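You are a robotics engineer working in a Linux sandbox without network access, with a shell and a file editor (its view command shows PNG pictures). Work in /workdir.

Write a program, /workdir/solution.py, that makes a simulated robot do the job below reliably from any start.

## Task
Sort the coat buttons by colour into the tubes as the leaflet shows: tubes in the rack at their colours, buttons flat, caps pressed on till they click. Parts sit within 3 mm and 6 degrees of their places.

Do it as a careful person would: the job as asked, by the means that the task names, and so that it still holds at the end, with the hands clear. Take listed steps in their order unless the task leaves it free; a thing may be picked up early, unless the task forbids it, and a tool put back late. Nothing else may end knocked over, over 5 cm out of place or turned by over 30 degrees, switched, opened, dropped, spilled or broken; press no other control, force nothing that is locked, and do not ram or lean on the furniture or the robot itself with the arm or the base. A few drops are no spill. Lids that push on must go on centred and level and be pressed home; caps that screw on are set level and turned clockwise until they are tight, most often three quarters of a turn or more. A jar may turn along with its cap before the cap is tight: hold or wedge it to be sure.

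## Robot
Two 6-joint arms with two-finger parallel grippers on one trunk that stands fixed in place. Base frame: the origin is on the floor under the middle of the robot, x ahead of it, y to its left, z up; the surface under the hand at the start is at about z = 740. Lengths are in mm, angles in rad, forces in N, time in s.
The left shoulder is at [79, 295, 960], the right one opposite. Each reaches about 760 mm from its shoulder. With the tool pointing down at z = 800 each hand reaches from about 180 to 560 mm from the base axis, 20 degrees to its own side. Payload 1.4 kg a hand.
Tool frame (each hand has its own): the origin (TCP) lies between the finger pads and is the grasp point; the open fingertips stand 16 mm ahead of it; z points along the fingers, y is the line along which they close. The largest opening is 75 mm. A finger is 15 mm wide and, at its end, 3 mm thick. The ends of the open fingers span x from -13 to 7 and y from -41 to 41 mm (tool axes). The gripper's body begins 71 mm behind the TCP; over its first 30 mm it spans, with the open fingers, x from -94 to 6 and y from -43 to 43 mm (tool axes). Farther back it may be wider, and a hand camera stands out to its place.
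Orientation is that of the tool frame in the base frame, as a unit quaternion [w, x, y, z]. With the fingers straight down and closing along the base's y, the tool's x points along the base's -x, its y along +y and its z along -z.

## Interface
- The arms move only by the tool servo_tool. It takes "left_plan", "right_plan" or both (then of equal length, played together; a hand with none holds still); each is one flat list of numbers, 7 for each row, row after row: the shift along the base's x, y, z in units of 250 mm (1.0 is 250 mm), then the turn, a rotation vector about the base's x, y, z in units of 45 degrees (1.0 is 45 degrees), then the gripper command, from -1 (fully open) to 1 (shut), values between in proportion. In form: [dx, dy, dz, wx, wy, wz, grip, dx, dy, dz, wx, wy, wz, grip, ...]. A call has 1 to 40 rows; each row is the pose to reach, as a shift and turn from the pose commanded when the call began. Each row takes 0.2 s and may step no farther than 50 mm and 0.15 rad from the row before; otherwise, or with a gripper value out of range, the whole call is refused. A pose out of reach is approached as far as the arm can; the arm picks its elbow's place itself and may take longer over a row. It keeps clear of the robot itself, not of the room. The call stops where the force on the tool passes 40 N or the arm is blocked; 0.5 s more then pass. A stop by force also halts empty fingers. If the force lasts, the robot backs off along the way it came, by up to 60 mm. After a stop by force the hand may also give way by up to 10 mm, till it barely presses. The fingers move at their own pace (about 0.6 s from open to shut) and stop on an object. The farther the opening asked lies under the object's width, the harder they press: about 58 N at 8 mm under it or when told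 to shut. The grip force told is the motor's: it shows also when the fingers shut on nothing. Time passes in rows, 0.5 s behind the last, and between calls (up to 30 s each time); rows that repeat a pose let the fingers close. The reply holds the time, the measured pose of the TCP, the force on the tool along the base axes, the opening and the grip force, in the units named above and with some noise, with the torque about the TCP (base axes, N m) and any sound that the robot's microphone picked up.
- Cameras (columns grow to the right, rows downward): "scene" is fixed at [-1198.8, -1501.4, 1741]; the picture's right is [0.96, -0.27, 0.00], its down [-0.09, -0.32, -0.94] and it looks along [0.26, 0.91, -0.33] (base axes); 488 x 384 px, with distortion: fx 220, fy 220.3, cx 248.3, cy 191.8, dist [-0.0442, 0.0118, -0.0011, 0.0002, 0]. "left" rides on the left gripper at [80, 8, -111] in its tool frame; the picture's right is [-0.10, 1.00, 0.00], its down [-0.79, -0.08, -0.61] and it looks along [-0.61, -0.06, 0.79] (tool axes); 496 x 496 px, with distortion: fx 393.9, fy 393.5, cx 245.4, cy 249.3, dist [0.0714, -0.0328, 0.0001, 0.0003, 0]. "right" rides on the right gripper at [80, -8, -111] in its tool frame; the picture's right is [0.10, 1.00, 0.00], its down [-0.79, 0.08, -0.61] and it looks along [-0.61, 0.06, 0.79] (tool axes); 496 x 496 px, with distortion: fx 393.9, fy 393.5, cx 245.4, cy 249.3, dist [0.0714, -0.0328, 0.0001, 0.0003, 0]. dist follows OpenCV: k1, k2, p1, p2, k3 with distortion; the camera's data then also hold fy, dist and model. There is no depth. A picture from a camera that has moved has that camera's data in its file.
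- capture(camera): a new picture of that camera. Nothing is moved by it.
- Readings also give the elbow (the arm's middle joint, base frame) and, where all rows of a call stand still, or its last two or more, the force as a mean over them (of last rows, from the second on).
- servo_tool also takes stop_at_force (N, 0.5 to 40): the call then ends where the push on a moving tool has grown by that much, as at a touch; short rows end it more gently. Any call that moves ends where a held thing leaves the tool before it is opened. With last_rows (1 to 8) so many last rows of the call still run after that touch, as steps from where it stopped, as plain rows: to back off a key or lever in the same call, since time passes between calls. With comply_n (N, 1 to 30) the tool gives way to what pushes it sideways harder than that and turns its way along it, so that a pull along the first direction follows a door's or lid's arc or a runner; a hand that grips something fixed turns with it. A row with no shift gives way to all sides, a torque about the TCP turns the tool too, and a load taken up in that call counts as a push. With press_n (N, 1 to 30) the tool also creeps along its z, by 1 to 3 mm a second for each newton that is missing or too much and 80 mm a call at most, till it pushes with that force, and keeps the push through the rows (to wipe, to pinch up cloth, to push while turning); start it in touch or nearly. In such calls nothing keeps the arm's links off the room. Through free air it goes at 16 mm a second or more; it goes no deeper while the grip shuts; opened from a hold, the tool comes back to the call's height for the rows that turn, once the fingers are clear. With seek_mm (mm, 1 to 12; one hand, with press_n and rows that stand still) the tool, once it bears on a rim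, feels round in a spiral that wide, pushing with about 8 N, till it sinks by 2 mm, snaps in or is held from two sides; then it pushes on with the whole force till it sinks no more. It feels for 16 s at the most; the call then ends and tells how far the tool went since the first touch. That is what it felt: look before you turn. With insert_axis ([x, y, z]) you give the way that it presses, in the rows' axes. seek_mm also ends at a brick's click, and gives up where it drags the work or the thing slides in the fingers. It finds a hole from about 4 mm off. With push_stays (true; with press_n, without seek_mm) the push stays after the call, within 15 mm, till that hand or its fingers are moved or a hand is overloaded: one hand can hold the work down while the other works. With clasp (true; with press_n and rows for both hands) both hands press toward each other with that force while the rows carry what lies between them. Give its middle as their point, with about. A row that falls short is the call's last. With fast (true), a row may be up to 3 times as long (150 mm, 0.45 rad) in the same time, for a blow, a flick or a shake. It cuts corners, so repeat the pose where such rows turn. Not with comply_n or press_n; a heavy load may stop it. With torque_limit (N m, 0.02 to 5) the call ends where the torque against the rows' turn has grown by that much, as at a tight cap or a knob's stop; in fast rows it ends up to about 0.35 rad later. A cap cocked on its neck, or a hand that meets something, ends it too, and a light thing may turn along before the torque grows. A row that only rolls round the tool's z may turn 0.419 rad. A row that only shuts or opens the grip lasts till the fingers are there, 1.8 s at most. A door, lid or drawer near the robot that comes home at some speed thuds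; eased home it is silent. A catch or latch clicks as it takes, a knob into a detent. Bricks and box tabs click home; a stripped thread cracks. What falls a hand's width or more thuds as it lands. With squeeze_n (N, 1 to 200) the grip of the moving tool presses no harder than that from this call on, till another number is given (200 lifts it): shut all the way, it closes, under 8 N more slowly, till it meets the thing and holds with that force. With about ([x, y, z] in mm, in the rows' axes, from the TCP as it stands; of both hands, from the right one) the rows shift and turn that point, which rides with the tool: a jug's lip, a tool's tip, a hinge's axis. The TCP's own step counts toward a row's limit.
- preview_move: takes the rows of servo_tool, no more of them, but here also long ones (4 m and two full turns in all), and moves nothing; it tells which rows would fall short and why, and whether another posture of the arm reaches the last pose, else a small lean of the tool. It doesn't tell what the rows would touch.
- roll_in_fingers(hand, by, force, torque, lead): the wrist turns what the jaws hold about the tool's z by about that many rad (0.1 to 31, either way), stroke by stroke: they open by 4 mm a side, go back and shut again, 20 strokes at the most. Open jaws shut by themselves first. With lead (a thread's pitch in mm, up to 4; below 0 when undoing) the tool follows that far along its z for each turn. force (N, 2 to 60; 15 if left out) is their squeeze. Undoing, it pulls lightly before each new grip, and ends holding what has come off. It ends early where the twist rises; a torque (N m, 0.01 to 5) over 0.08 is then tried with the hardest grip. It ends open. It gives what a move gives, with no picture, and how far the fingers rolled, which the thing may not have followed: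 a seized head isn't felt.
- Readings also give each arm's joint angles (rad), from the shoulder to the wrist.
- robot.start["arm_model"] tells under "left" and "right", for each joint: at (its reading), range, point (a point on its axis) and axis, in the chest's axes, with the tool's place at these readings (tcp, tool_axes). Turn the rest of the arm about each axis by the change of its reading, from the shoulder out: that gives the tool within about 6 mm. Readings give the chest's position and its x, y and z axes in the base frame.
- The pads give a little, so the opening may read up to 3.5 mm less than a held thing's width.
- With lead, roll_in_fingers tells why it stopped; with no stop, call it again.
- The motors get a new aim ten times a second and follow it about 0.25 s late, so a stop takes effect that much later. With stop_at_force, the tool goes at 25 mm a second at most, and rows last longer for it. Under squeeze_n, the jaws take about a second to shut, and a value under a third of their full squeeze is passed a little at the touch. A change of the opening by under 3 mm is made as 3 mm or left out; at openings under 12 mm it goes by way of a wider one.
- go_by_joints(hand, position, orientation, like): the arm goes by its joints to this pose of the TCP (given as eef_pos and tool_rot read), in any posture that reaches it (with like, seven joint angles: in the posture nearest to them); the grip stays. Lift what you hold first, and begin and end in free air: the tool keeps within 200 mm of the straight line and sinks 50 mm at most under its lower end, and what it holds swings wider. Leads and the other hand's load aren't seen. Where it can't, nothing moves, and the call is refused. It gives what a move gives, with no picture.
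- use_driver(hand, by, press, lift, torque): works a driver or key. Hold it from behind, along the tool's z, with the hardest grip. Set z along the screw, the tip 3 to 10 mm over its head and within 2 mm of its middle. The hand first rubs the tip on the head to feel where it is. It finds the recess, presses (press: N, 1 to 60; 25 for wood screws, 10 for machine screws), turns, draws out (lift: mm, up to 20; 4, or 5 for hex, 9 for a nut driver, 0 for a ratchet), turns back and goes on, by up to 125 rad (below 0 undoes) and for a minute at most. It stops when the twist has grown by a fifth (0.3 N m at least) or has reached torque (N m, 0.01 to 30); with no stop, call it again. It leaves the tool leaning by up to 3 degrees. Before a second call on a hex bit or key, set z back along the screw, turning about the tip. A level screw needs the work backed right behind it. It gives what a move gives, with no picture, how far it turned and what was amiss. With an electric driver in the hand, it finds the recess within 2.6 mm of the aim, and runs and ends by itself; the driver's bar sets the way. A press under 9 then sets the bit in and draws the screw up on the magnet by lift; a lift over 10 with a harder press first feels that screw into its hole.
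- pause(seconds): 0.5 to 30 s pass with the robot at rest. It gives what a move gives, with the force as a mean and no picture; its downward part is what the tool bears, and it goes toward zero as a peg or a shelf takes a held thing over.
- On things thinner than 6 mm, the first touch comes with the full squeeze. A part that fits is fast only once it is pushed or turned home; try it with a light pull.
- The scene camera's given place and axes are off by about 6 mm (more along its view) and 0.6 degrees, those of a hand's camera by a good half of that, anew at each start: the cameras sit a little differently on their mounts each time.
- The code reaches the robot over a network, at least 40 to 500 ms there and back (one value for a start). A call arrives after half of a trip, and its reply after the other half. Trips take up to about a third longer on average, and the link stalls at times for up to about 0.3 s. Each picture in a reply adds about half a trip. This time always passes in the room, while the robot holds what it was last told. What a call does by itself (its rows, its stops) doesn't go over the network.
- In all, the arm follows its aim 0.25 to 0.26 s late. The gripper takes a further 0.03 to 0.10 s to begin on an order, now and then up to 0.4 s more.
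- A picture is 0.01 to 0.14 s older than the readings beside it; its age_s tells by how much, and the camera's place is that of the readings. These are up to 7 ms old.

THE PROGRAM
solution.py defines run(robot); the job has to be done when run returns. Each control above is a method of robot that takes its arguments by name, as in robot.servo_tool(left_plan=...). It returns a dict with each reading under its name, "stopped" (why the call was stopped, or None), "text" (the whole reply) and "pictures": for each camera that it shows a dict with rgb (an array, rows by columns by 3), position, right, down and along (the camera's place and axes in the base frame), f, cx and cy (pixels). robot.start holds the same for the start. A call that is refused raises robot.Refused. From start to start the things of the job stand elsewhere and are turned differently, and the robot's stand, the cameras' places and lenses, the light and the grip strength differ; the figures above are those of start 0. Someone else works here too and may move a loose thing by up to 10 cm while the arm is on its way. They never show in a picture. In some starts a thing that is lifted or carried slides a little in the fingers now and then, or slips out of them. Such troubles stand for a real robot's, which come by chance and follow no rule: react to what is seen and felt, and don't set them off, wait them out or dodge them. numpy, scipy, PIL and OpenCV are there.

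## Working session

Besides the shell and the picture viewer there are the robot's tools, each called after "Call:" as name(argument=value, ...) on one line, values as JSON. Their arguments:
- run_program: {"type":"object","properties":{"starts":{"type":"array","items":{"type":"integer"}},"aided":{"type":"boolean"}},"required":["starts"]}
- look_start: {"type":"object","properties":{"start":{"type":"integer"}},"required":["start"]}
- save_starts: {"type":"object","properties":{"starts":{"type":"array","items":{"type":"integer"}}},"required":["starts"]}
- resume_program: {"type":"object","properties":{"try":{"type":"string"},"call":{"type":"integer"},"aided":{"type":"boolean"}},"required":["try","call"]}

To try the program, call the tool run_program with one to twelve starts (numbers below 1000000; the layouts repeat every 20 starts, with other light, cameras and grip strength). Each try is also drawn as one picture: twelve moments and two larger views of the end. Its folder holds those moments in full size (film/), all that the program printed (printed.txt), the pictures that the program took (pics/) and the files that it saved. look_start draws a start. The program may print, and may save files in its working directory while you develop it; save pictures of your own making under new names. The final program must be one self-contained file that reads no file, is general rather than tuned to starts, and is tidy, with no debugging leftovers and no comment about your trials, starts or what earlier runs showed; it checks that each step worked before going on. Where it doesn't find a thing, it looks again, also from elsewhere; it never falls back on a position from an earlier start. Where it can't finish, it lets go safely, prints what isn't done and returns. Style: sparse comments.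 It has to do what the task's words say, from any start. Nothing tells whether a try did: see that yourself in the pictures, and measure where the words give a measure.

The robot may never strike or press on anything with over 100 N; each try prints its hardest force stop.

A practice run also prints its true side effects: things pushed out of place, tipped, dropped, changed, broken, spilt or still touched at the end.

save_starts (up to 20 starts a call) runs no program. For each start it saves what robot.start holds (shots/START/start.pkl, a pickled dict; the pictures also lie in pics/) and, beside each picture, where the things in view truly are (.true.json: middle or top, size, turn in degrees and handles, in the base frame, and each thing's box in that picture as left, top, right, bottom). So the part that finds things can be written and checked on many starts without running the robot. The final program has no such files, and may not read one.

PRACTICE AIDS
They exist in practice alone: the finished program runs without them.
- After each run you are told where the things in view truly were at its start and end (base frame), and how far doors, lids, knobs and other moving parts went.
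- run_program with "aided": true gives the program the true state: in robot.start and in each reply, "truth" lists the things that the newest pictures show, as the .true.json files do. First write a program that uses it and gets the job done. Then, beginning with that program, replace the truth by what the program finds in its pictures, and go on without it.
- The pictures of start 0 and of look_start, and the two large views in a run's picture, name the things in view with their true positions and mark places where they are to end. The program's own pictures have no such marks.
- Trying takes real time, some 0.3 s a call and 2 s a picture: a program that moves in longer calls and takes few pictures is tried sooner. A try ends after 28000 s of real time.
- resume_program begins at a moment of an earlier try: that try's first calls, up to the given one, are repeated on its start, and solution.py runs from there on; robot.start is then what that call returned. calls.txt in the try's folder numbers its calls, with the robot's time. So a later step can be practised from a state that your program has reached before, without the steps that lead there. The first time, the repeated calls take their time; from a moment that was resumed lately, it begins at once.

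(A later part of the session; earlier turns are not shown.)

```bash
cd /workdir; cat src/a_geom.py src/b_view.py
```

```text
"""Sort coat buttons into tubes by colour: tubes into the rack, buttons in, caps pressed on.

The joint readings are some degrees off, so each arm is calibrated against the rack as its camera
sees it, and every grasp and release is aimed from a close picture.
"""
from collections import Counter

import cv2
import numpy as np
from scipy.spatial.transform import Rotation

UP = np.array([0.0, 0.0, 1.0])
COLOURS = ("blue", "yellow", "pink", "cream")  # the leaflet's order, also along the rack
BUTTON_COUNT = dict(blue=3, yellow=3, pink=3, cream=2)

TABLE_Z, TRAY_Z, RACK_Z = 740.0, 744.0, 764.0
HOLE_DEPTH, TUBE_FLOOR, CAP_DEPTH = 12.0, 4.0, 8.7
CARRY_Z = 835.0  # aimed at this height, a load clears capped tubes though the arm sags
STAND_X, STAND_Z = 172.0, 852.0  # front edge of the beam that carries the arms
RACK_HALF = (140.0, 40.0)
HOLES = {c: np.array([u, 6.0, 0.0]) for c, u in zip(COLOURS, (-99.0, -33.0, 33.0, 99.0))}
LABEL_HALF, LABEL_BACK = 19.0, -22.0

MAX_OPENING = 75.0
TIP = np.array([6.0, 0.0, 16.0])  # the fingertips' corner on the camera's side, tool frame
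DOWN = np.diag([-1.0, 1.0, -1.0])


class Trouble(Exception):
    """A step that did not work out."""


def rot(v):
    return cv2.Rodrigues(np.asarray(v, float))[0]


def rotvec(R):
    return Rotation.from_matrix(R).as_rotvec()


def norm(v):
    return float(np.linalg.norm(v))


def wrap(a):
    return (a + np.pi) % (2 * np.pi) - np.pi


def attitude(heading, pitch):
    """Tool axes with the jaws level and the fingers pitched from straight down toward the heading."""
    return rot(UP * heading) @ rot([0, -pitch, 0]) @ DOWN


def heading_of(R):
    return np.arctan2(-R[0, 1], R[1, 1])


def pitch_of(R):
    return np.arctan2(-R[2, 0], -R[2, 2])


class Chain:
    """Nominal kinematics of one arm."""

    JOINTS = [0, 1, 3, 4, 5, 6]

    def __init__(self, model, chest):
        self.rest = np.array(model["at"])[self.JOINTS]
        self.limits = np.array(model["range"])[self.JOINTS]
        self.points = np.array(model["point"])[self.JOINTS] + chest
        axes = np.array(model["axis"])[self.JOINTS]
        self.axes = axes / np.linalg.norm(axes, axis=1)[:, None]
        self.tcp = np.array(model["tcp"]) + chest
        self.tool = Rotation.from_matrix(np.array(model["tool_axes"]).T).as_matrix()
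        self.shoulder = self.points[0]

    def forward(self, q):
        """Tool position and axes, and the Jacobian."""
        R, t = np.eye(3), np.zeros(3)
        points, axes = np.empty((6, 3)), np.empty((6, 3))
        for i in range(6):
            points[i], axes[i] = R @ self.points[i] + t, R @ self.axes[i]
            R = R @ rot(self.axes[i] * (q[i] - self.rest[i]))
            t = points[i] - R @ self.points[i]
        p = R @ self.tcp + t
        return p, R @ self.tool, np.vstack([np.cross(axes, p - points).T, axes.T])

    def inverse(self, p, R, q, forward=None):
        """Joint angles near q that give this pose, or None."""
        weight = np.array([1, 1, 1, 200, 200, 200.0])
        for _ in range(40):
            p1, R1, J = (forward or self.forward)(q)
            error = np.r_[p - p1, rotvec(R @ R1.T)] * weight
            if norm(error) < 0.02:
                return q
            J = J * weight[:, None]
            step = np.linalg.solve(J.T @ J + 10 * np.eye(6), J.T @ error)
            moved = np.clip(q + step * min(1, 0.5 / np.abs(step).max()), *self.limits.T)
            if norm(moved - q) < 1e-6:
                break
            q = moved
        return None


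def finger_hulls(width):
    """Convex pieces of the fingers and the gripper's body, in the tool frame."""
    levels = [[(6, 16, 2.2), (-3, 16, 2.2)], [(6.3, -2, 5.5), (-17, -2, 5.5)],
              [(7, -52, 28), (-62, -52, 28)], [(7, -74, 28), (-94, -74, 28)]]
    hulls = [np.array([(x, side * (width / 2 + k * thick), z) for x, z, thick in a + b for k in (0, 1)])
             for side in (1, -1) for a, b in zip(levels, levels[1:])]
    return hulls + [np.array([(x, y, z) for x in (7, -94) for y in (-46, 46) for z in (-64, -95)])]


def sample(image, uv):
    """The image's values at these pixel positions."""
    flat = np.asarray(uv, np.float32).reshape(-1, 2)
    grid = np.pad(flat, ((0, -len(flat) % 256), (0, 0))).reshape(-1, 256, 2)
    out = cv2.remap(image, grid, None, cv2.INTER_LINEAR, borderValue=0)
    return out.reshape(-1, *image.shape[2:])[:len(flat)].reshape(*uv.shape[:-1], *image.shape[2:])


class View:
    """A picture with the camera's place and a mask of what the gripper leaves free."""

    def __init__(self, picture, white):
        self.K = np.array([[picture["f"], 0, picture["cx"]],
                           [0, picture.get("fy", picture["f"]), picture["cy"]], [0, 0, 1]])
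        self.dist = np.array(picture.get("dist", np.zeros(5)), float)
        self.rgb = np.asarray(picture["rgb"], np.float32)
        self.white = white
        self.image = cv2.GaussianBlur(self.rgb, (0, 0), 0.7) / np.float32(white)
        self.free = np.zeros(self.rgb.shape[:2], np.uint8)
        self.free[2:-2, 2:-2] = 1
        self.p, self.R = np.zeros(3), np.eye(3)

    def depth(self, points):
        return (points - self.p) @ self.R[:, 2]

    def project(self, points):
        local = (np.asarray(points, float) - self.p) @ self.R
        z = np.maximum(local[..., 2], 1)
        x, y = local[..., 0] / z, local[..., 1] / z
        r2 = np.minimum(x * x + y * y, 1.5)
        k1, k2, p1, p2, k3 = self.dist
        gain = 1 + r2 * (k1 + r2 * (k2 + r2 * k3))
        u = x * gain + 2 * p1 * x * y + p2 * (r2 + 2 * x * x)
        v = y * gain + 2 * p2 * x * y + p1 * (r2 + 2 * y * y)
        uv = np.stack([u * self.K[0, 0] + self.K[0, 2], v * self.K[1, 1] + self.K[1, 2]], -1)
        return np.clip(uv, -5000, 5000)

    def rays(self, uv):
        flat = cv2.undistortPoints(np.asarray(uv, float).reshape(-1, 1, 2), self.K, self.dist).reshape(-1, 2)
        return np.c_[flat, np.ones(len(flat))] @ self.R.T

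    def without(self, hulls, margin):
        """The free mask less the outlines of these convex point sets."""
        covered = np.zeros_like(self.free)
        for hull in hulls:
            hull = hull[self.depth(hull) > 10]
            if len(hull) > 2:
                cv2.fillConvexPoly(covered, cv2.convexHull(np.round(self.project(hull)).astype(np.int32)), 1)
        disc = cv2.getStructuringElement(cv2.MORPH_ELLIPSE, (2 * margin + 1,) * 2)
        return self.free * (cv2.dilate(covered, disc) == 0)

    def top_down(self, origin, size, pitch, z):
        """The picture as laid on the level plane at z, and where it is valid."""
        x, y = np.meshgrid(*[origin[i] + np.arange(size[i]) * pitch for i in (0, 1)])
        points = np.stack([x, y, np.full_like(x, z)], -1)
        uv = self.project(points)
        return sample(self.image, uv), (sample(self.free, uv) > 0) & (self.depth(points) > 20)


class Fit:
    """Pose of an edge model in a picture, refined from a guess with the covariance `prior`.

    `model(eye)` gives edge points and tangents in the thing's frame, as seen from `eye` in that frame.
    """

    def __init__(self, view, model, t0, R0, prior, start=3.0, free=None, faint=0.8):
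        free = view.free if free is None else free
        stiffness = np.linalg.inv(prior)
        x = np.zeros(6)
        scales = [s for s in (14, 10, 7, 5, 3.5, 2.5, 1.7, 1.2) if s <= start] + [1.0, 0.8, 0.8]
        for scale in scales:
            t, R = t0 + x[:3], rot(x[3:]) @ R0
            points, tangents = model((view.p - t) @ R)
            arms = points @ R.T
            uv = view.project(arms + t)
            along = view.project(arms + t + 0.2 * tangents @ R.T) - uv
            normal = np.c_[along[:, 1], -along[:, 0]] / (np.linalg.norm(along, axis=1)[:, None] + 1e-9)
            shift = np.stack([((view.project(arms + t + 0.1 * e) - uv) * normal).sum(1) * 10 for e in np.eye(3)], 1)
            J = np.c_[shift, np.cross(arms, shift)]
            offset, strength, seen = self.find_edges(view, free, uv, normal, scale)
            seen &= view.depth(arms + t) > 30
            trust = np.clip(strength / faint, 0, 1) ** 2 * seen
            step = np.zeros(6)
            for _ in range(5):
                w = trust / (1 + ((offset - J @ step) / (0.6 * scale)) ** 2) ** 2 / (1.5 * scale) ** 2
                info = J.T @ (J * w[:, None])
                step = np.linalg.solve(info + stiffness, J.T @ (w * offset) - stiffness @ x)
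            x = x + step
        self.t, self.R, self.x = t0 + x[:3], rot(x[3:]) @ R0, x
        self.info, self.cov = info, np.linalg.inv(info + stiffness)
        self.uv, self.residual, self.visible = uv + normal * offset[:, None], offset - J @ step, seen
        self.on_edge = seen & (trust > 0.2) & (np.abs(self.residual) < 1.0)
        self.count = int(self.on_edge.sum())
        self.share = self.count / max(1, seen.sum())
        self.seen = seen.mean()

    @staticmethod
    def find_edges(view, free, uv, normal, scale):
        step = 0.5 if scale < 3 else 1.0
        k = int(np.ceil((2.5 * scale + 2) / step))
        s = np.arange(-k, k + 1) * step
        line = uv[:, None] + normal[:, None] * s[None, :, None]
        ok = sample(free, line) > 0
        values = sample(view.image, line)
        level = cv2.blur(values, (int(8 / step) + 1, 1))
        slope = np.linalg.norm(np.gradient(values, step, axis=1) / np.sqrt(4 * level + 20), axis=2)
        rows = np.arange(len(uv))
        i = np.clip((slope * ok * np.exp(-0.5 * (s / (1.5 * scale + 0.5)) ** 2)).argmax(1), 1, len(s) - 2)
        for _ in range(3):
            here = slope[rows, i]
            i = np.clip(i + (slope[rows, i + 1] > here) - (slope[rows, i - 1] > here), 1, len(s) - 2)
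        a, b, c = slope[rows, i - 1], slope[rows, i], slope[rows, i + 1]
        offset = s[i] + step * np.clip(0.5 * (a - c) / np.minimum(a - 2 * b + c, -1e-6), -1, 1)
        near = int(2 / step)
        return offset, b * ok[rows, i], ok[:, k - near:k + near + 1].all(1)


def spread(*sigmas):
    return np.diag(np.array(sigmas, float) ** 2)


def segment(a, b, step):
    a, b = np.array(a, float), np.array(b, float)
    n = max(2, int(norm(b - a) / step))
    return a + (np.arange(n)[:, None] + 0.5) / n * (b - a), np.tile((b - a) / norm(b - a), (n, 1))


def circle(radius, z, angles):
    c, s = np.cos(angles), np.sin(angles)
    return np.c_[radius * c, radius * s, z + 0 * c], np.c_[-s, c, 0 * c]


def joined(pieces):
    return np.vstack([p[0] for p in pieces]), np.vstack([p[1] for p in pieces])


def rack_edges():
    a, b = RACK_HALF
    corners = [(-a, b, 0), (a, b, 0), (a, -b, 0), (-a, -b, 0), (-a, b, 0)]
    pieces = [segment(p, q, 3) for p, q in zip(corners, corners[1:])]
    for u, _, _ in HOLES.values():
        left, right = u - LABEL_HALF, u + LABEL_HALF
        corners = [(left, -b, 0), (left, LABEL_BACK, 0), (right, LABEL_BACK, 0), (right, -b, 0)]
        pieces += [segment(p, q, 2) for p, q in zip(corners, corners[1:])]
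    return joined(pieces)


RACK_EDGES = rack_edges()


def rack_model(eye):
    pieces = [RACK_EDGES]
    for hole in HOLES.values():
        away = np.arctan2(*(hole - eye)[1::-1])
        for radius, z, half in ((20, 0, 180), (18.4, -1.6, 80)):
            points, tangents = circle(radius, z, away + np.radians(np.arange(-half, half, 8.0)))
            pieces.append((points + hole, tangents))
    return joined(pieces)


def search_rack(view):
    """Rough place and turn of the rack: its wood and labels matched in a top-down map."""
    pitch, reach = 3.0, 168.0
    origin = np.array([130.0, -380.0]) - reach
    image, valid = view.top_down(origin, (295, 366), pitch, RACK_Z)
    r, g, b = np.moveaxis(image, -1, 0)
    total = r + g + b + 30
    rg, gb = (r - g) / total, (g - b) / total
    wood = (rg > 0.035) & (gb > 0.03) & (r > 60)
    blue, yellow, pink = rg + gb < -0.12, (gb > 0.08) & (rg <= 0.035), (rg > 0.06) & (gb < 0)
    maps = [np.float32(m & valid) for m in (wood, blue, yellow, pink, ~(wood | blue | yellow | pink))]
    x, y = np.meshgrid(*[np.arange(-reach, reach + 1, pitch)] * 2)
    best = (-np.inf, None, None)
    for yaw in np.radians(np.arange(0, 360, 5)):
        u, v = x * np.cos(yaw) + y * np.sin(yaw), y * np.cos(yaw) - x * np.sin(yaw)
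        inside = 1.0 * ((abs(u) < RACK_HALF[0]) & (abs(v) < RACK_HALF[1]))
        around = ((abs(u) < RACK_HALF[0] + 15) & (abs(v) < RACK_HALF[1] + 15)) - inside
        labels = [inside * (abs(u - h[0]) < LABEL_HALF) * (v < LABEL_BACK) for h in HOLES.values()]
        kernels = [inside - around - 1.5 * sum(labels), 3 * labels[0], 3 * labels[1], 3 * labels[2],
                   2 * labels[3] - inside]
        score = sum(cv2.matchTemplate(m, np.float32(k), cv2.TM_CCORR) for m, k in zip(maps, kernels))
        _, top, _, at = cv2.minMaxLoc(score)
        if top > best[0]:
            best = (top, np.r_[origin + reach + np.array(at) * pitch, RACK_Z], yaw)
    return best[0] * pitch ** 2 / (4 * RACK_HALF[0] * RACK_HALF[1]), best[1], best[2]


def fit_rack_widely(view, t, yaw, free=None):
    """The best rack fit from several guesses of the camera's tilt and distance."""
    guesses = [(np.zeros(3), 1.0)] + [(0.07 * np.array([np.cos(a), np.sin(a), 0]), k)
                                      for a in np.arange(4) * np.pi / 2 for k in (0.95, 1.05)]
    best = None
    for tilt, k in guesses:
        fit = Fit(view, rack_model, view.p + (t - view.p) * k, rot(tilt) @ rot(UP * yaw),
                  spread(25, 25, 25, 0.08, 0.08, 0.08), start=10, free=free)
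        if best is None or fit.count > best.count:
            best = fit
        if best.share > 0.93:
            break
    return best


def table_white(view):
    """The camera's colour cast, from the grey that fills most of the picture."""
    pixels = view.rgb[view.free > 0]
    pixels = pixels[(pixels.min(1) > 70) & (pixels.max(1) < 245)]
    tint = pixels / pixels.mean(1, keepdims=True)
    tint = tint[np.abs(tint - 1).max(1) < 0.2]
    if len(tint) < 2000:
        return np.ones(3)
    white = np.median(tint, 0)
    for _ in range(5):
        white = np.median(tint[np.argsort(np.abs(tint - white).sum(1))[:len(tint) // 3]], 0)
    return white


def fingertip_pixel(view, guess, outward):
    """Where a fingertip's dark outline ends against the table, to a part of a pixel; or None."""
    grey = view.rgb.mean(2)
    across = np.array([-outward[1], outward[0]])
    a, b = np.meshgrid(np.arange(-32, 32, 0.25), np.arange(-32, 40, 0.25))
    patch = sample(grey, guess + a[..., None] * across - b[..., None] * outward)
    dark, bright = np.percentile(patch, 4), np.median(patch[:40])
    if bright < dark + 35:
        return None
    _, labels = cv2.connectedComponents(np.uint8(patch < (dark + bright) / 2))
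    base = labels[-1][labels[-1] > 0]
    if not len(base):
        return None
    finger = labels == np.bincount(base).argmax()
    widths = finger.sum(1) / 4
    top = int(np.argmax(widths >= 3.5))
    if top < 8 or top + 24 >= len(widths) or not 5 < widths[top + 16] < 16:
        return None
    middle = a[top + 6:top + 12][finger[top + 6:top + 12]].mean()
    return guess + middle * across - b[top, 0] * outward
```

```bash
cd /workdir; cat src/c_parts.py
```

```text
class Kind:
    """A round part. Arcs are (radius, height, from, to), in degrees from the side that faces the eye."""

    def __init__(self, name, profile, least, arcs, paint, grip_height, squeeze, tilt, solid=True):
        self.name, self.profile, self.solid = name, np.array(profile, float), solid
        self.radius, self.height = self.profile.max(0)
        self.least, self.arcs, self.paint = least, arcs, paint
        self.grip_height, self.squeeze = grip_height, squeeze
        self.tilt = tilt  # how far off level it may be put in its place

    @staticmethod
    def sweep(arcs, eye):
        facing = np.arctan2(eye[1], eye[0])
        return [circle(r, z, facing + np.radians(np.arange(a, b, 5.0) + 2.5)) for r, z, a, b in arcs]

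    def edges(self, eye):
        pieces = self.sweep(self.arcs, eye)
        if self.solid:
            angles = np.radians(np.arange(0, 360, 4.0))
            r, z = self.profile.T
            toward = eye[0] * np.cos(angles) + eye[1] * np.sin(angles)
            k = ((r - toward[:, None]) / np.maximum(eye[2] - z, 1)).argmax(1)
            pieces.append(circle(r[k], z[k], angles))
        return joined(pieces)

    def hull(self, t, R):
        return joined([circle(r, z, np.arange(24) * np.pi / 12) for r, z in self.profile])[0] @ R.T + t


BUTTON = Kind("button", [(12.3, 0.2), (13.62, 1.52), (14, 3.2), (13.13, 5.28), (11.5, 6)], least=0.75,
              arcs=[], paint=[(8, 5, 0, 360), (12, 5.5, 0, 360), (14, 3.5, -60, 60)],
              grip_height=2.2, squeeze=30, tilt=0.17)
TUBE = Kind("tube", [(18, 0), (18, 38)], least=0.6,
            arcs=[(18, 37.6, 70, 290), (15.05, 37.5, 0, 360), (18.05, 13.55, -80, 80), (18.15, 20.4, -80, 80),
                  (18, 20.4, 100, 260), (18, 0.65, -80, 80)],
            paint=[(18.1, 17, -50, 50)], grip_height=24, squeeze=15, tilt=0.07, solid=False)
CAP = Kind("cap", [(21.2, 0.4), (21.4, 12.8), (19.3, 15)], least=0.72,
           arcs=[(21.4, 12.9, -70, 70), (19.4, 15, -80, 80)],
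           paint=[(10, 15, 0, 360), (20.4, 14, -90, 90), (21.5, 9, -60, 60)],
           grip_height=5, squeeze=20, tilt=0.07)


def seated_tube_edges(eye):
    return joined(Kind.sweep(TUBE.arcs[:-1], eye))


def outline_scores(view, kind, places):
    """How well the picture's edges run along those of such a part, stood at each of these places: 0 to 1."""
    blur = max(0.6, 0.5 * view.K[0, 0] / norm(view.p - places.mean(0)))
    image = cv2.GaussianBlur(np.sqrt(view.image + 5), (0, 0), blur)
    gx, gy = (cv2.Sobel(image, cv2.CV_32F, *d, scale=blur / 8) for d in ((1, 0), (0, 1)))
    c, s = (gx * gx - gy * gy).sum(2), 2 * (gx * gy).sum(2)
    free = np.float32(view.free)
    field = np.dstack([c * free / (np.hypot(c, s) + 0.01), s * free / (np.hypot(c, s) + 0.01), free])
    facing = (view.p - places) @ [1, 1j, 0]
    eye = np.array([np.median(np.abs(facing)), 0, view.p[2] - places[0, 2]])
    facing /= np.abs(facing) + 1e-9
    points, tangents = (a[::3] for a in kind.edges(eye))
    total = seen = 0
    for point, tangent in zip(points, tangents):
        spot, along = facing * complex(*point[:2]), facing * complex(*tangent[:2])
        spot = places + np.c_[spot.real, spot.imag, np.full(len(places), point[2])]
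        uv = view.project(spot)
        along = (view.project(spot + 0.3 * np.c_[along.real, along.imag, 0 * along.real]) - uv) @ [1, 1j]
        wave = -(along / (np.abs(along) + 1e-9)) ** 2
        found = sample(field, uv)
        total, seen = total + found[:, 0] * wave.real + found[:, 1] * wave.imag, seen + found[:, 2]
    return total / np.maximum(seen, 0.8 * len(points))


class Part:
    """A part with the middle of its foot at t and its axes R."""

    def __init__(self, kind, colour, t, R=np.eye(3)):
        self.kind, self.colour, self.t, self.R = kind, colour, t, R
        self.base = t[2]  # the height of what it is taken to stand on
        self.sure = False  # from afar, yellow and cream look alike
        self.sightings = 1
        self.blocked = []  # headings in which the fingers did not get down to it

    def may_be(self, colour):
        return colour == self.colour or (not self.sure and {colour, self.colour} == {"yellow", "cream"})

    def __str__(self):
        return f"{self.colour} {self.kind.name}"


def colour_at(view, points):
    """The colour that shows best at these points, where gloss has not whitened it; or None."""
    uv = view.project(points)
    paint = sample(view.image, uv)[sample(view.free, uv) > 0] + 3
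    if len(paint) < 8:
        return None
    saturation = 1 - paint.min(1) / paint.max(1)
    best = np.median(paint[saturation >= np.percentile(saturation, 70)], 0)
    hue, saturation, _ = cv2.cvtColor(np.float32([[best]]), cv2.COLOR_RGB2HSV)[0, 0]
    if 205 < hue < 260 and saturation > 0.3:
        return "blue"
    if hue > 305 and saturation > 0.25:
        return "pink"
    if 15 < hue < 85 and saturation > 0.07:
        return "yellow" if saturation > 0.39 else "cream"
    return None


def colour_of(view, kind, t, R=np.eye(3)):
    return colour_at(view, joined(kind.sweep(kind.paint, (view.p - t) @ R))[0] @ R.T + t)


def labels_agree(view, t, R):
    """Whether the labels in view have their colours, as they would not on a rack taken one hole off."""
    patch = np.array([(u, v, 0) for u in range(-12, 13, 4) for v in (-35, -31, -27)])
    found = [(colour_at(view, (patch + [hole[0], 0, 0]) @ R.T + t), colour) for colour, hole in HOLES.items()]
    return sum(2 * (seen == colour) - 1 for seen, colour in found if seen in ("blue", "pink")) >= 0


def find_parts(view, kind, middle, reach, bases, play=2.0):
    """Parts of one kind that stand upright about this place at about one of these heights, the clearest first."""
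    close = reach < 60
    pitch, least = (1.0, kind.least - 0.12) if close else (1.5, kind.least)
    x, y = np.meshgrid(*[middle[i] + np.arange(-reach, reach, pitch) for i in (0, 1)])
    fits = []
    for base in bases:
        places, scores = np.stack([x, y, np.full_like(x, base)], -1), np.zeros(x.shape, np.float32)
        shown = (sample(view.free, view.project(places)) > 0) | close
        if shown.any():
            scores[shown] = outline_scores(view, kind, places[shown])
        peaks = (scores == cv2.dilate(scores, np.ones((int(24 / pitch) + 1,) * 2))) & (scores > least)
        fits += [Fit(view, kind.edges, guess, np.eye(3), spread(3, 3, play, 0.005, 0.005, 0.001), start=2.5)
                 for guess in places[peaks]]
    parts = []
    for fit in sorted(fits, key=lambda fit: -fit.share):
        colour = colour_of(view, kind, fit.t)
        dbg('cand', kind=kind.name, share=fit.share, seen=fit.seen, t=fit.t, colour=colour, dist=norm(view.p - fit.t))  #dbg
        if (colour and fit.seen > 0.6 and fit.share > (0.33 if kind.solid else 0.58)
                and all(norm((fit.t - part.t)[:2]) > kind.radius for part in parts)):
            parts.append(Part(kind, colour, fit.t))
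    return parts


def find_holes(view, t, R=np.eye(3), reach=(1.25, 1.25)):
    """How clearly three of the four holes show of a button that lies about t, and where it lies by them."""
    pitch, ring = 0.25, 3.9
    steps = np.round(np.array(reach) / pitch).astype(int)
    x, y = np.meshgrid(*[np.arange(-n - 28, n + 29) * pitch for n in steps])
    patch = np.log(sample(view.image.max(2), view.project(t + np.stack([x, y, 0 * x + 4.3], -1) @ R.T)) + 20)
    around = np.round(8 * circle(1, 0, np.arange(8) * np.pi / 4)[0][:, :2]).astype(int)
    dark = np.sort([np.roll(patch, shift, (0, 1)) for shift in around], 0)[1] - patch
    shifts = np.stack(np.meshgrid(*[np.arange(-n, n + 1) for n in steps]), -1).reshape(-1, 1, 1, 2)
    angles = np.radians(np.arange(0, 90, 5))[:, None] + np.arange(4) * np.pi / 2
    holes = steps + 28 + shifts + ring / pitch * np.stack([np.cos(angles), np.sin(angles)], -1)
    depths = np.sort(sample(dark, holes), -1)
    best = depths[..., :3].mean(-1).max(1).argmax()
    return depths[..., 1].max(), t + R @ np.r_[shifts[best, 0, 0] * pitch, 0]


def locate_button(view, t, R, reach):
    """The middle of the foot of a button that lies near t, in the plane of t; or None."""
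    score, t = find_holes(view, t, R, reach)
    dbg('print', text=f'  holes {score:.2f}') if score < 0.2 else None  #dbg
    if score < 0.1:
        return None
    axes = np.kron(np.eye(2), R)
    return Fit(view, BUTTON.edges, t, R, axes @ spread(0.3, 0.3, 0.05, 0.01, 0.01, 0.01) @ axes.T, 1.7, faint=0.55).t


def plain_table(view, middle):
    """Points of the table about this place, with how far around each it is bare."""
    origin, pitch = middle[:2] - 200, 2.0
    image, valid = view.top_down(origin, (200, 200), pitch, TABLE_Z)
    grey = valid & (image.min(2) > 0.78 * image.max(2)) & (image.max(2) > 50)
    shade = cv2.GaussianBlur(np.log(image.mean(2) + 20), (0, 0), 1)
    smooth = np.hypot(*np.gradient(shade)) < 0.025
    room = cv2.distanceTransform(np.pad(np.uint8(grey & smooth), 1), cv2.DIST_L2, 5)[1:-1, 1:-1] * pitch
    return [(np.r_[origin + pitch * np.array([i, j]), TABLE_Z], room[j, i])
            for j in range(0, 200, 5) for i in range(0, 200, 5)]
```

```bash
cd /workdir; cat src/d_hand.py
```

```text
class Calibration:
    """Kalman filter over both arms' errors and the rack's place."""

    # joint zeros, joint gains, sag, base play, tool shift, camera turn, stand tilt and height
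    SIGMA = np.array([0.04] * 6 + [0.006] * 6 + [0.002, 0.002, 0.01, 0.015] + [0.0008]
                     + [1.5] * 3 + [0.006] * 3 + [0.002, 0.002, 2.0])
    N = len(SIGMA)

    def __init__(self):
        self.x = np.zeros(2 * self.N + 3)
        self.x[[16, 16 + self.N]] = 0.0026
        self.P = spread(*self.SIGMA, *self.SIGMA, 1, 1, 1)

    def errors(self, hand, x=None):
        return (self.x if x is None else x)[hand.index * self.N:(hand.index + 1) * self.N]

    def rack(self, x=None):
        x = self.x if x is None else x
        return np.array([x[-3], x[-2], RACK_Z]), rot(UP * x[-1])

    def forget_rack(self, t, yaw):
        self.x[-3:] = t[0], t[1], yaw
        self.P[-3:], self.P[:, -3:] = 0, 0
        self.P[-3:, -3:] = spread(40, 40, 0.15)

    def loosen_rack(self):
        self.P[-3:, -3:] += spread(10, 10, 0.1)

    def predict(self, hand, view):
        """Where the rack should appear in this view's frame, and how that depends on the state."""
        def apparent(x):
            p, R = hand.camera(view.q, view.play, self.errors(hand, x))
            t, Q = self.rack(x)
            back = view.R @ R.T
            return view.p + back @ (t - p), back @ Q

        t, R = apparent(self.x)
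        H = np.zeros((6, len(self.x)))
        for i in [*range(hand.index * self.N, (hand.index + 1) * self.N), -3, -2, -1]:
            x = self.x.copy()
            x[i] += 1e-4
            t1, R1 = apparent(x)
            H[:, i] = np.r_[t1 - t, rotvec(R1 @ R.T)] / 1e-4
        return t, R, H

    def update(self, hand, view, fit):
        self.P[-3:, -3:] += spread(0.1, 0.1, 0.0005)
        noise = np.linalg.inv(fit.info + np.linalg.inv(spread(50, 50, 50, 0.3, 0.3, 0.3)))
        noise += spread(0.5, 0.5, 0.4, 0.004, 0.004, 0.003)
        before = self.x.copy()
        for _ in range(2):
            t, R, H = self.predict(hand, view)
            surprise = np.r_[fit.t - t, rotvec(fit.R @ R.T)] + H @ (self.x - before)
            gain = self.P @ H.T @ np.linalg.inv(H @ self.P @ H.T + noise)
            self.x = before + gain @ surprise
        self.P = self.P - gain @ H @ self.P
        self.P = (self.P + self.P.T) / 2


class Hand:
    """One arm. Poses given to it and told by it are the true ones, as far as the calibration knows."""

    MIDDLE = np.array([0, 0.6, 1.2, 1.1, 1.57, 0])
    PLAY = 0.0026
    SLACK = np.array([1.6, 6, 5, 4, 2.4, 2.8]) / 1000  # a joint moves only once its aim leads by more
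    STIFFNESS = np.array([80, 80, 80, 10, 10, 10]) * 1000.0  # N mm / rad
    WEIGHT = np.array([1, 1, 0.6, 30, 30, 30])
    DAMPING = spread(40, 40, 40, 20, 20, 10)

    def __init__(self, robot, name, calibration):
        start = robot.start
        self.robot, self.name, self.calibration = robot, name, calibration
        self.index, self.side = (0, 1) if name == "left" else (1, -1)
        self.chain = Chain(start["arm_model"][name], np.array(start["chest position"], float))
        self.q = self.q_aim = self.q_goal = self.chain.rest
        self.play = 0.0  # where the base joint stands in its play, -1 to 1
        self.grip = -1.0
        self.strain = 0.0  # the way asked of it since it last moved
        self.drags = [2.2] * 6  # pushes at which the hand still sank through free air
        self.white = np.ones(3)
        p, R = self.chain.tcp, self.chain.tool
        self.aim, self.aim_known = (p, R), True
        self.heard = ""
        eye, axes = self.told_camera(start["pictures"][name])
        self.told_mount = (eye - p) @ R, R.T @ axes
        self.mount_shift, self.tip_pixels = np.zeros(3), ([], [])
        self.calibrated = self.parked = False
        self.held = None  # a part, placed in the tool frame
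        self.gripped = None  # where in the tool frame that part is expected
        self.source = None  # where it was taken
        self.read(start)

    @staticmethod
    def told_camera(picture):
        axes = np.array([picture["right"], picture["down"], picture["along"]], float).T
        return np.array(picture["position"], float), Rotation.from_matrix(axes).as_matrix()

    def forward(self, q, play=0.0, e=None):
        e = self.calibration.errors(self) if e is None else e
        levers = self.chain.forward(q)[2][2, 1:5] / np.array([60, 100, 200, 200])
        dq = e[:6] + e[6:12] * (q - self.MIDDLE) - np.r_[-e[16] * play, e[12:16] * levers, 0]
        p, R, J = self.chain.forward(q + dq)
        tilt = rot([e[23], e[24], 0])
        return self.chain.shoulder + tilt @ (p + R @ e[17:20] - self.chain.shoulder) + UP * e[25], tilt @ R, J

    def camera(self, q, play, e=None):
        e = self.calibration.errors(self) if e is None else e
        p, R, _ = self.forward(q, play, e)
        eye, axes = self.told_mount
        turn = rot(e[20:23])
        return p + R @ (TIP + turn @ (eye + self.mount_shift - TIP)), R @ turn @ axes

    def pose(self):
        return self.forward(self.q, self.play)[:2]

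    def solve(self, p, R, q=None):
        return self.chain.inverse(p, R, self.q if q is None else q, self.forward)

    def bearing(self, p):
        return np.arctan2(*(p - self.chain.shoulder)[1::-1])

    def guess(self, p):
        return self.MIDDLE + np.r_[-self.side * self.bearing(p), np.zeros(5)]

    def posture(self, p, R, elbow=0.5):
        """Joint angles for this pose with room to spare, or None."""
        q = self.solve(p, R, self.guess(p))
        low, high = self.chain.limits.T
        if q is None or q[2] < elbow or (q < low + 0.08).any() or (q > high - 0.08).any():
            return None
        p, R, _ = self.chain.forward(q)
        eye, body = p + R @ self.told_mount[0], finger_hulls(0)[-1] @ R.T + p
        body_clear = ((body[:, 0] > STAND_X + 14) | (body[:, 2] > STAND_Z + 10)).all()
        return q if body_clear and (eye[0] > STAND_X + 31 or eye[2] > STAND_Z + 24) else None

    def rows(self, aims):
        p0, R0 = self.aim
        plan = [float(v) for p, R in aims for v in (*(p - p0) / 250, *rotvec(R @ R0.T) / (np.pi / 4), self.grip)]
        return {self.name + "_plan": plan}

    def can_follow(self, postures):
        """Whether the robot would let the arm through these postures."""
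        try:
            reply = self.robot.preview_move(**self.rows([self.chain.forward(q)[:2] for q in postures]))
        except self.robot.Refused:
            return False
        dbg('print', text='    preview ' + reply['text'][:150]) if 'fall short' in reply['text'] else None  #dbg
        return not any("fall short" in key for key in reply)

    def note(self, p, R):
        q = self.chain.inverse(p, R, self.q)
        q = self.joints if q is None else q
        self.play = float(np.clip(self.play - (q[0] - self.q[0]) / self.PLAY, -1, 1))
        self.q = q

    def read(self, reply):
        self.reply = reply
        self.joints = np.array(reply[self.name + "_joint angles"])[Chain.JOINTS]
        w, x, y, z = reply[self.name + "_tool_rot"]
        self.note(np.array(reply[self.name + "_eef_pos"], float), Rotation.from_quat([x, y, z, w]).as_matrix())
        self.width = reply[self.name + "_width"]
        self.heard += str(reply.get("heard", ""))
        self.force = np.array(reply[self.name + "_contact_force"], float)

    def send(self, aims, **options):
        """Play aims, given as readings, one a row; tells why the call was stopped, or None."""
        for first in range(0, len(aims), 40):
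            self.read(self.robot.servo_tool(**self.rows(aims[first:first + 40]), **options))
            self.aim = aims[first:first + 40][-1]
            stopped = self.reply["stopped"]
            if stopped or any("out of reach" in key for key in self.reply):
                dbg('print', text='OUT ' + str([v for k, v in self.reply.items() if 'out of reach' in k]))  #dbg
                self.q_aim = self.q_goal = self.q
                self.aim, self.aim_known = self.chain.forward(self.q)[:2], False
                return stopped or "out of reach"
        return None

    def renew_aim(self):
        """Rows count from the robot's aim, which is only roughly known after a stop: set it outright."""
        p, R = self.aim
        x, y, z, w = Rotation.from_matrix(R).as_quat()
        try:
            self.read(self.robot.go_by_joints(hand=self.name, position=list(p), orientation=[w, x, y, z],
                                              like=list(self.reply[self.name + "_joint angles"])))
            self.aim_known = not self.reply["stopped"]
        except self.robot.Refused:
            pass

    def drive(self, targets, stride=40.0, rest=0, **options):
        """Lead the joints' aims through these angles."""
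        aims = []
        for q in targets:
            (p0, R0, _), (p1, R1, _) = self.chain.forward(self.q_aim), self.chain.forward(q)
            n = int(np.ceil(max(norm(p1 - p0) / stride, norm(rotvec(R1 @ R0.T)) * 360 / stride,
                                np.abs(q - self.q_aim).max() * 200 / stride, 0.1)))
            aims += [self.chain.forward(self.q_aim + k / n * (q - self.q_aim))[:2] for k in range(1, n + 1)]
            self.q_aim = q
        return self.send(aims + aims[-1:] * rest, **options)

    def move(self, *waypoints, **options):
        """Go through free air by way of these poses, to within some millimetres."""
        targets = []
        for p1, R1 in waypoints:
            p0, R0, _ = self.forward(self.q_goal)
            turn = rotvec(R1 @ R0.T)
            n = int(norm(p1 - p0) / 75) + 1
            for k in np.arange(1, n + 1) / n:
                q = self.solve(p0 + k * (p1 - p0), rot(k * turn) @ R0, self.q_goal)
                if q is not None:
                    self.q_goal = q
                    targets.append(q)
            if q is None:
                self.q_goal = self.q_aim
                raise Trouble("a pose is out of reach")
        return self.drive(targets, **options)

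    def focus(self):
        """The point that is steered: the load's foot, or the fingers' ends."""
        return self.held.t if self.held else TIP * [0.5, 0, 1]

    def miss(self, p, R):
        """How far that point is from where this pose would have it."""
        p1, R1 = self.pose()
        return p1 - p + (R1 - R) @ self.focus()

    def step(self, p, R, stride=8.0):
        """A short move that also takes up what the joints' friction has left of the last one."""
        q = self.solve(p, R, self.q_goal)
        if q is None:
            raise Trouble("a pose is out of reach")
        p0, R0, _ = self.forward(self.q_goal)
        _, R1, J = self.forward(self.q, self.play)
        J[:3] += np.cross(J[3:].T, R1 @ self.focus()).T
        J, miss = J * self.WEIGHT[:, None], np.r_[-self.miss(p0, R0), rotvec(R0 @ R1.T)] * self.WEIGHT
        change = q - self.q_goal + np.linalg.solve(J.T @ J + self.DAMPING, J.T @ miss)
        way = np.sign(change)
        slack = np.maximum(0, self.SLACK - way * (self.q_aim - self.joints))
        change += way * slack * np.minimum(1, np.linalg.norm(J, axis=0) * np.abs(change) / 1.5)
        self.q_goal, before = q, self.miss(p, R)
        stopped = self.drive([self.q_aim + change], stride)
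        self.strain = 0.0 if norm(self.miss(p, R) - before) > 0.25 * norm(before) else self.strain + norm(before)
        if self.strain > 32 and not stopped:
            return self.relax() or "it is caught"
        return stopped

    def yielding(self, q, force):
        """How far the joints' aims must lead for the fingertips to push with this force."""
        _, R, J = self.chain.forward(q)
        return force @ (J[:3] + np.cross(J[3:].T, R @ TIP).T) / self.STIFFNESS

    def bearing_down(self):
        """The downward push, friction included, that the aim's lead stands for."""
        give = self.chain.forward(self.q)[2][2] @ self.yielding(self.q, UP)
        return (self.chain.forward(self.q)[0] - self.aim[0])[2] / give

    def touch(self):
        """The downward push beyond what friction takes."""
        return self.bearing_down() - np.median(self.drags[-25:])

    def relax(self):
        """Take the aim back to the tool, so that it presses no more."""
        self.q_goal, self.strain = self.q, 0.0
        return self.drive([self.q], stride=12.0)

    def set_jaws(self, width):
        self.grip = float(np.clip(1 - 2 * width / MAX_OPENING, -1, 1))

    def jaws(self, width, rows=3, **options):
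        self.set_jaws(width)
        return self.send([self.aim] * rows, **options)

    def look(self):
        picture = self.robot.capture(camera=self.name)["pictures"][self.name]
        eye, axes = self.told_camera(picture)
        R = axes @ self.told_mount[1].T
        self.note(eye - R @ self.told_mount[0], R)
        view = View(picture, self.white)
        view.q, view.play = self.q, self.play
        self.place_view(view)
        p, R = view.tool
        margin = 3 if self.mount_shift.any() else 16
        view.free = view.without([hull @ R.T + p for hull in finger_hulls(self.width)], margin)
        dbg('view', hand=self, view=view)  #dbg
        return view

    def place_view(self, view):
        view.p, view.R = self.camera(view.q, view.play)
        view.tool = self.forward(view.q, view.play)[:2]

    def find_fingertips(self, view):
        """Correct the camera's place on the gripper, once each open fingertip has shown thrice at the same pixel."""
        p, R = view.tool
        rows, targets = [], []
        for side, pixels in zip((1, -1), self.tip_pixels):
            tip = p + R @ (TIP + [0, side * (self.width / 2 + 1.1), 0])
            guess = view.project(tip)
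            outward = guess - view.project(tip - 10 * R[:, 2] + side * R[:, 1])
            pixel = fingertip_pixel(view, guess, outward / norm(outward))
            pixels += [] if pixel is None else [pixel]
            agreeing = max(([a for a in pixels if norm(a - b) < 0.8] for b in pixels), key=len, default=[])
            if len(agreeing) >= 3:
                ray = view.rays(np.median(agreeing, 0))[0]
                rows.append(np.eye(3) - np.outer(ray, ray) / (ray @ ray))
                targets.append(rows[-1] @ (tip - view.p))
        if len(rows) == 2:
            shift, miss = np.linalg.lstsq(np.vstack(rows), np.concatenate(targets), rcond=None)[:2]
            dbg('print', text=f'mount {shift @ R} miss {miss[0]:.2f} n {[len(a) for a in self.tip_pixels]}')  #dbg
            if norm(shift) < 14 and miss[0] < 1.5:
                self.mount_shift = shift @ R

    def viewpoint(self, target, distance, pitch, swing=0.0, above=0.36):
        """The pose whose camera has the target at this distance, `above` rad over the picture's middle."""
        eye, axes = self.told_mount
        R = attitude(self.bearing(target) + swing, pitch)
        ray = R @ axes @ np.array([0, -np.sin(above), np.cos(above)])
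        return target - distance * ray - R @ eye, R
```

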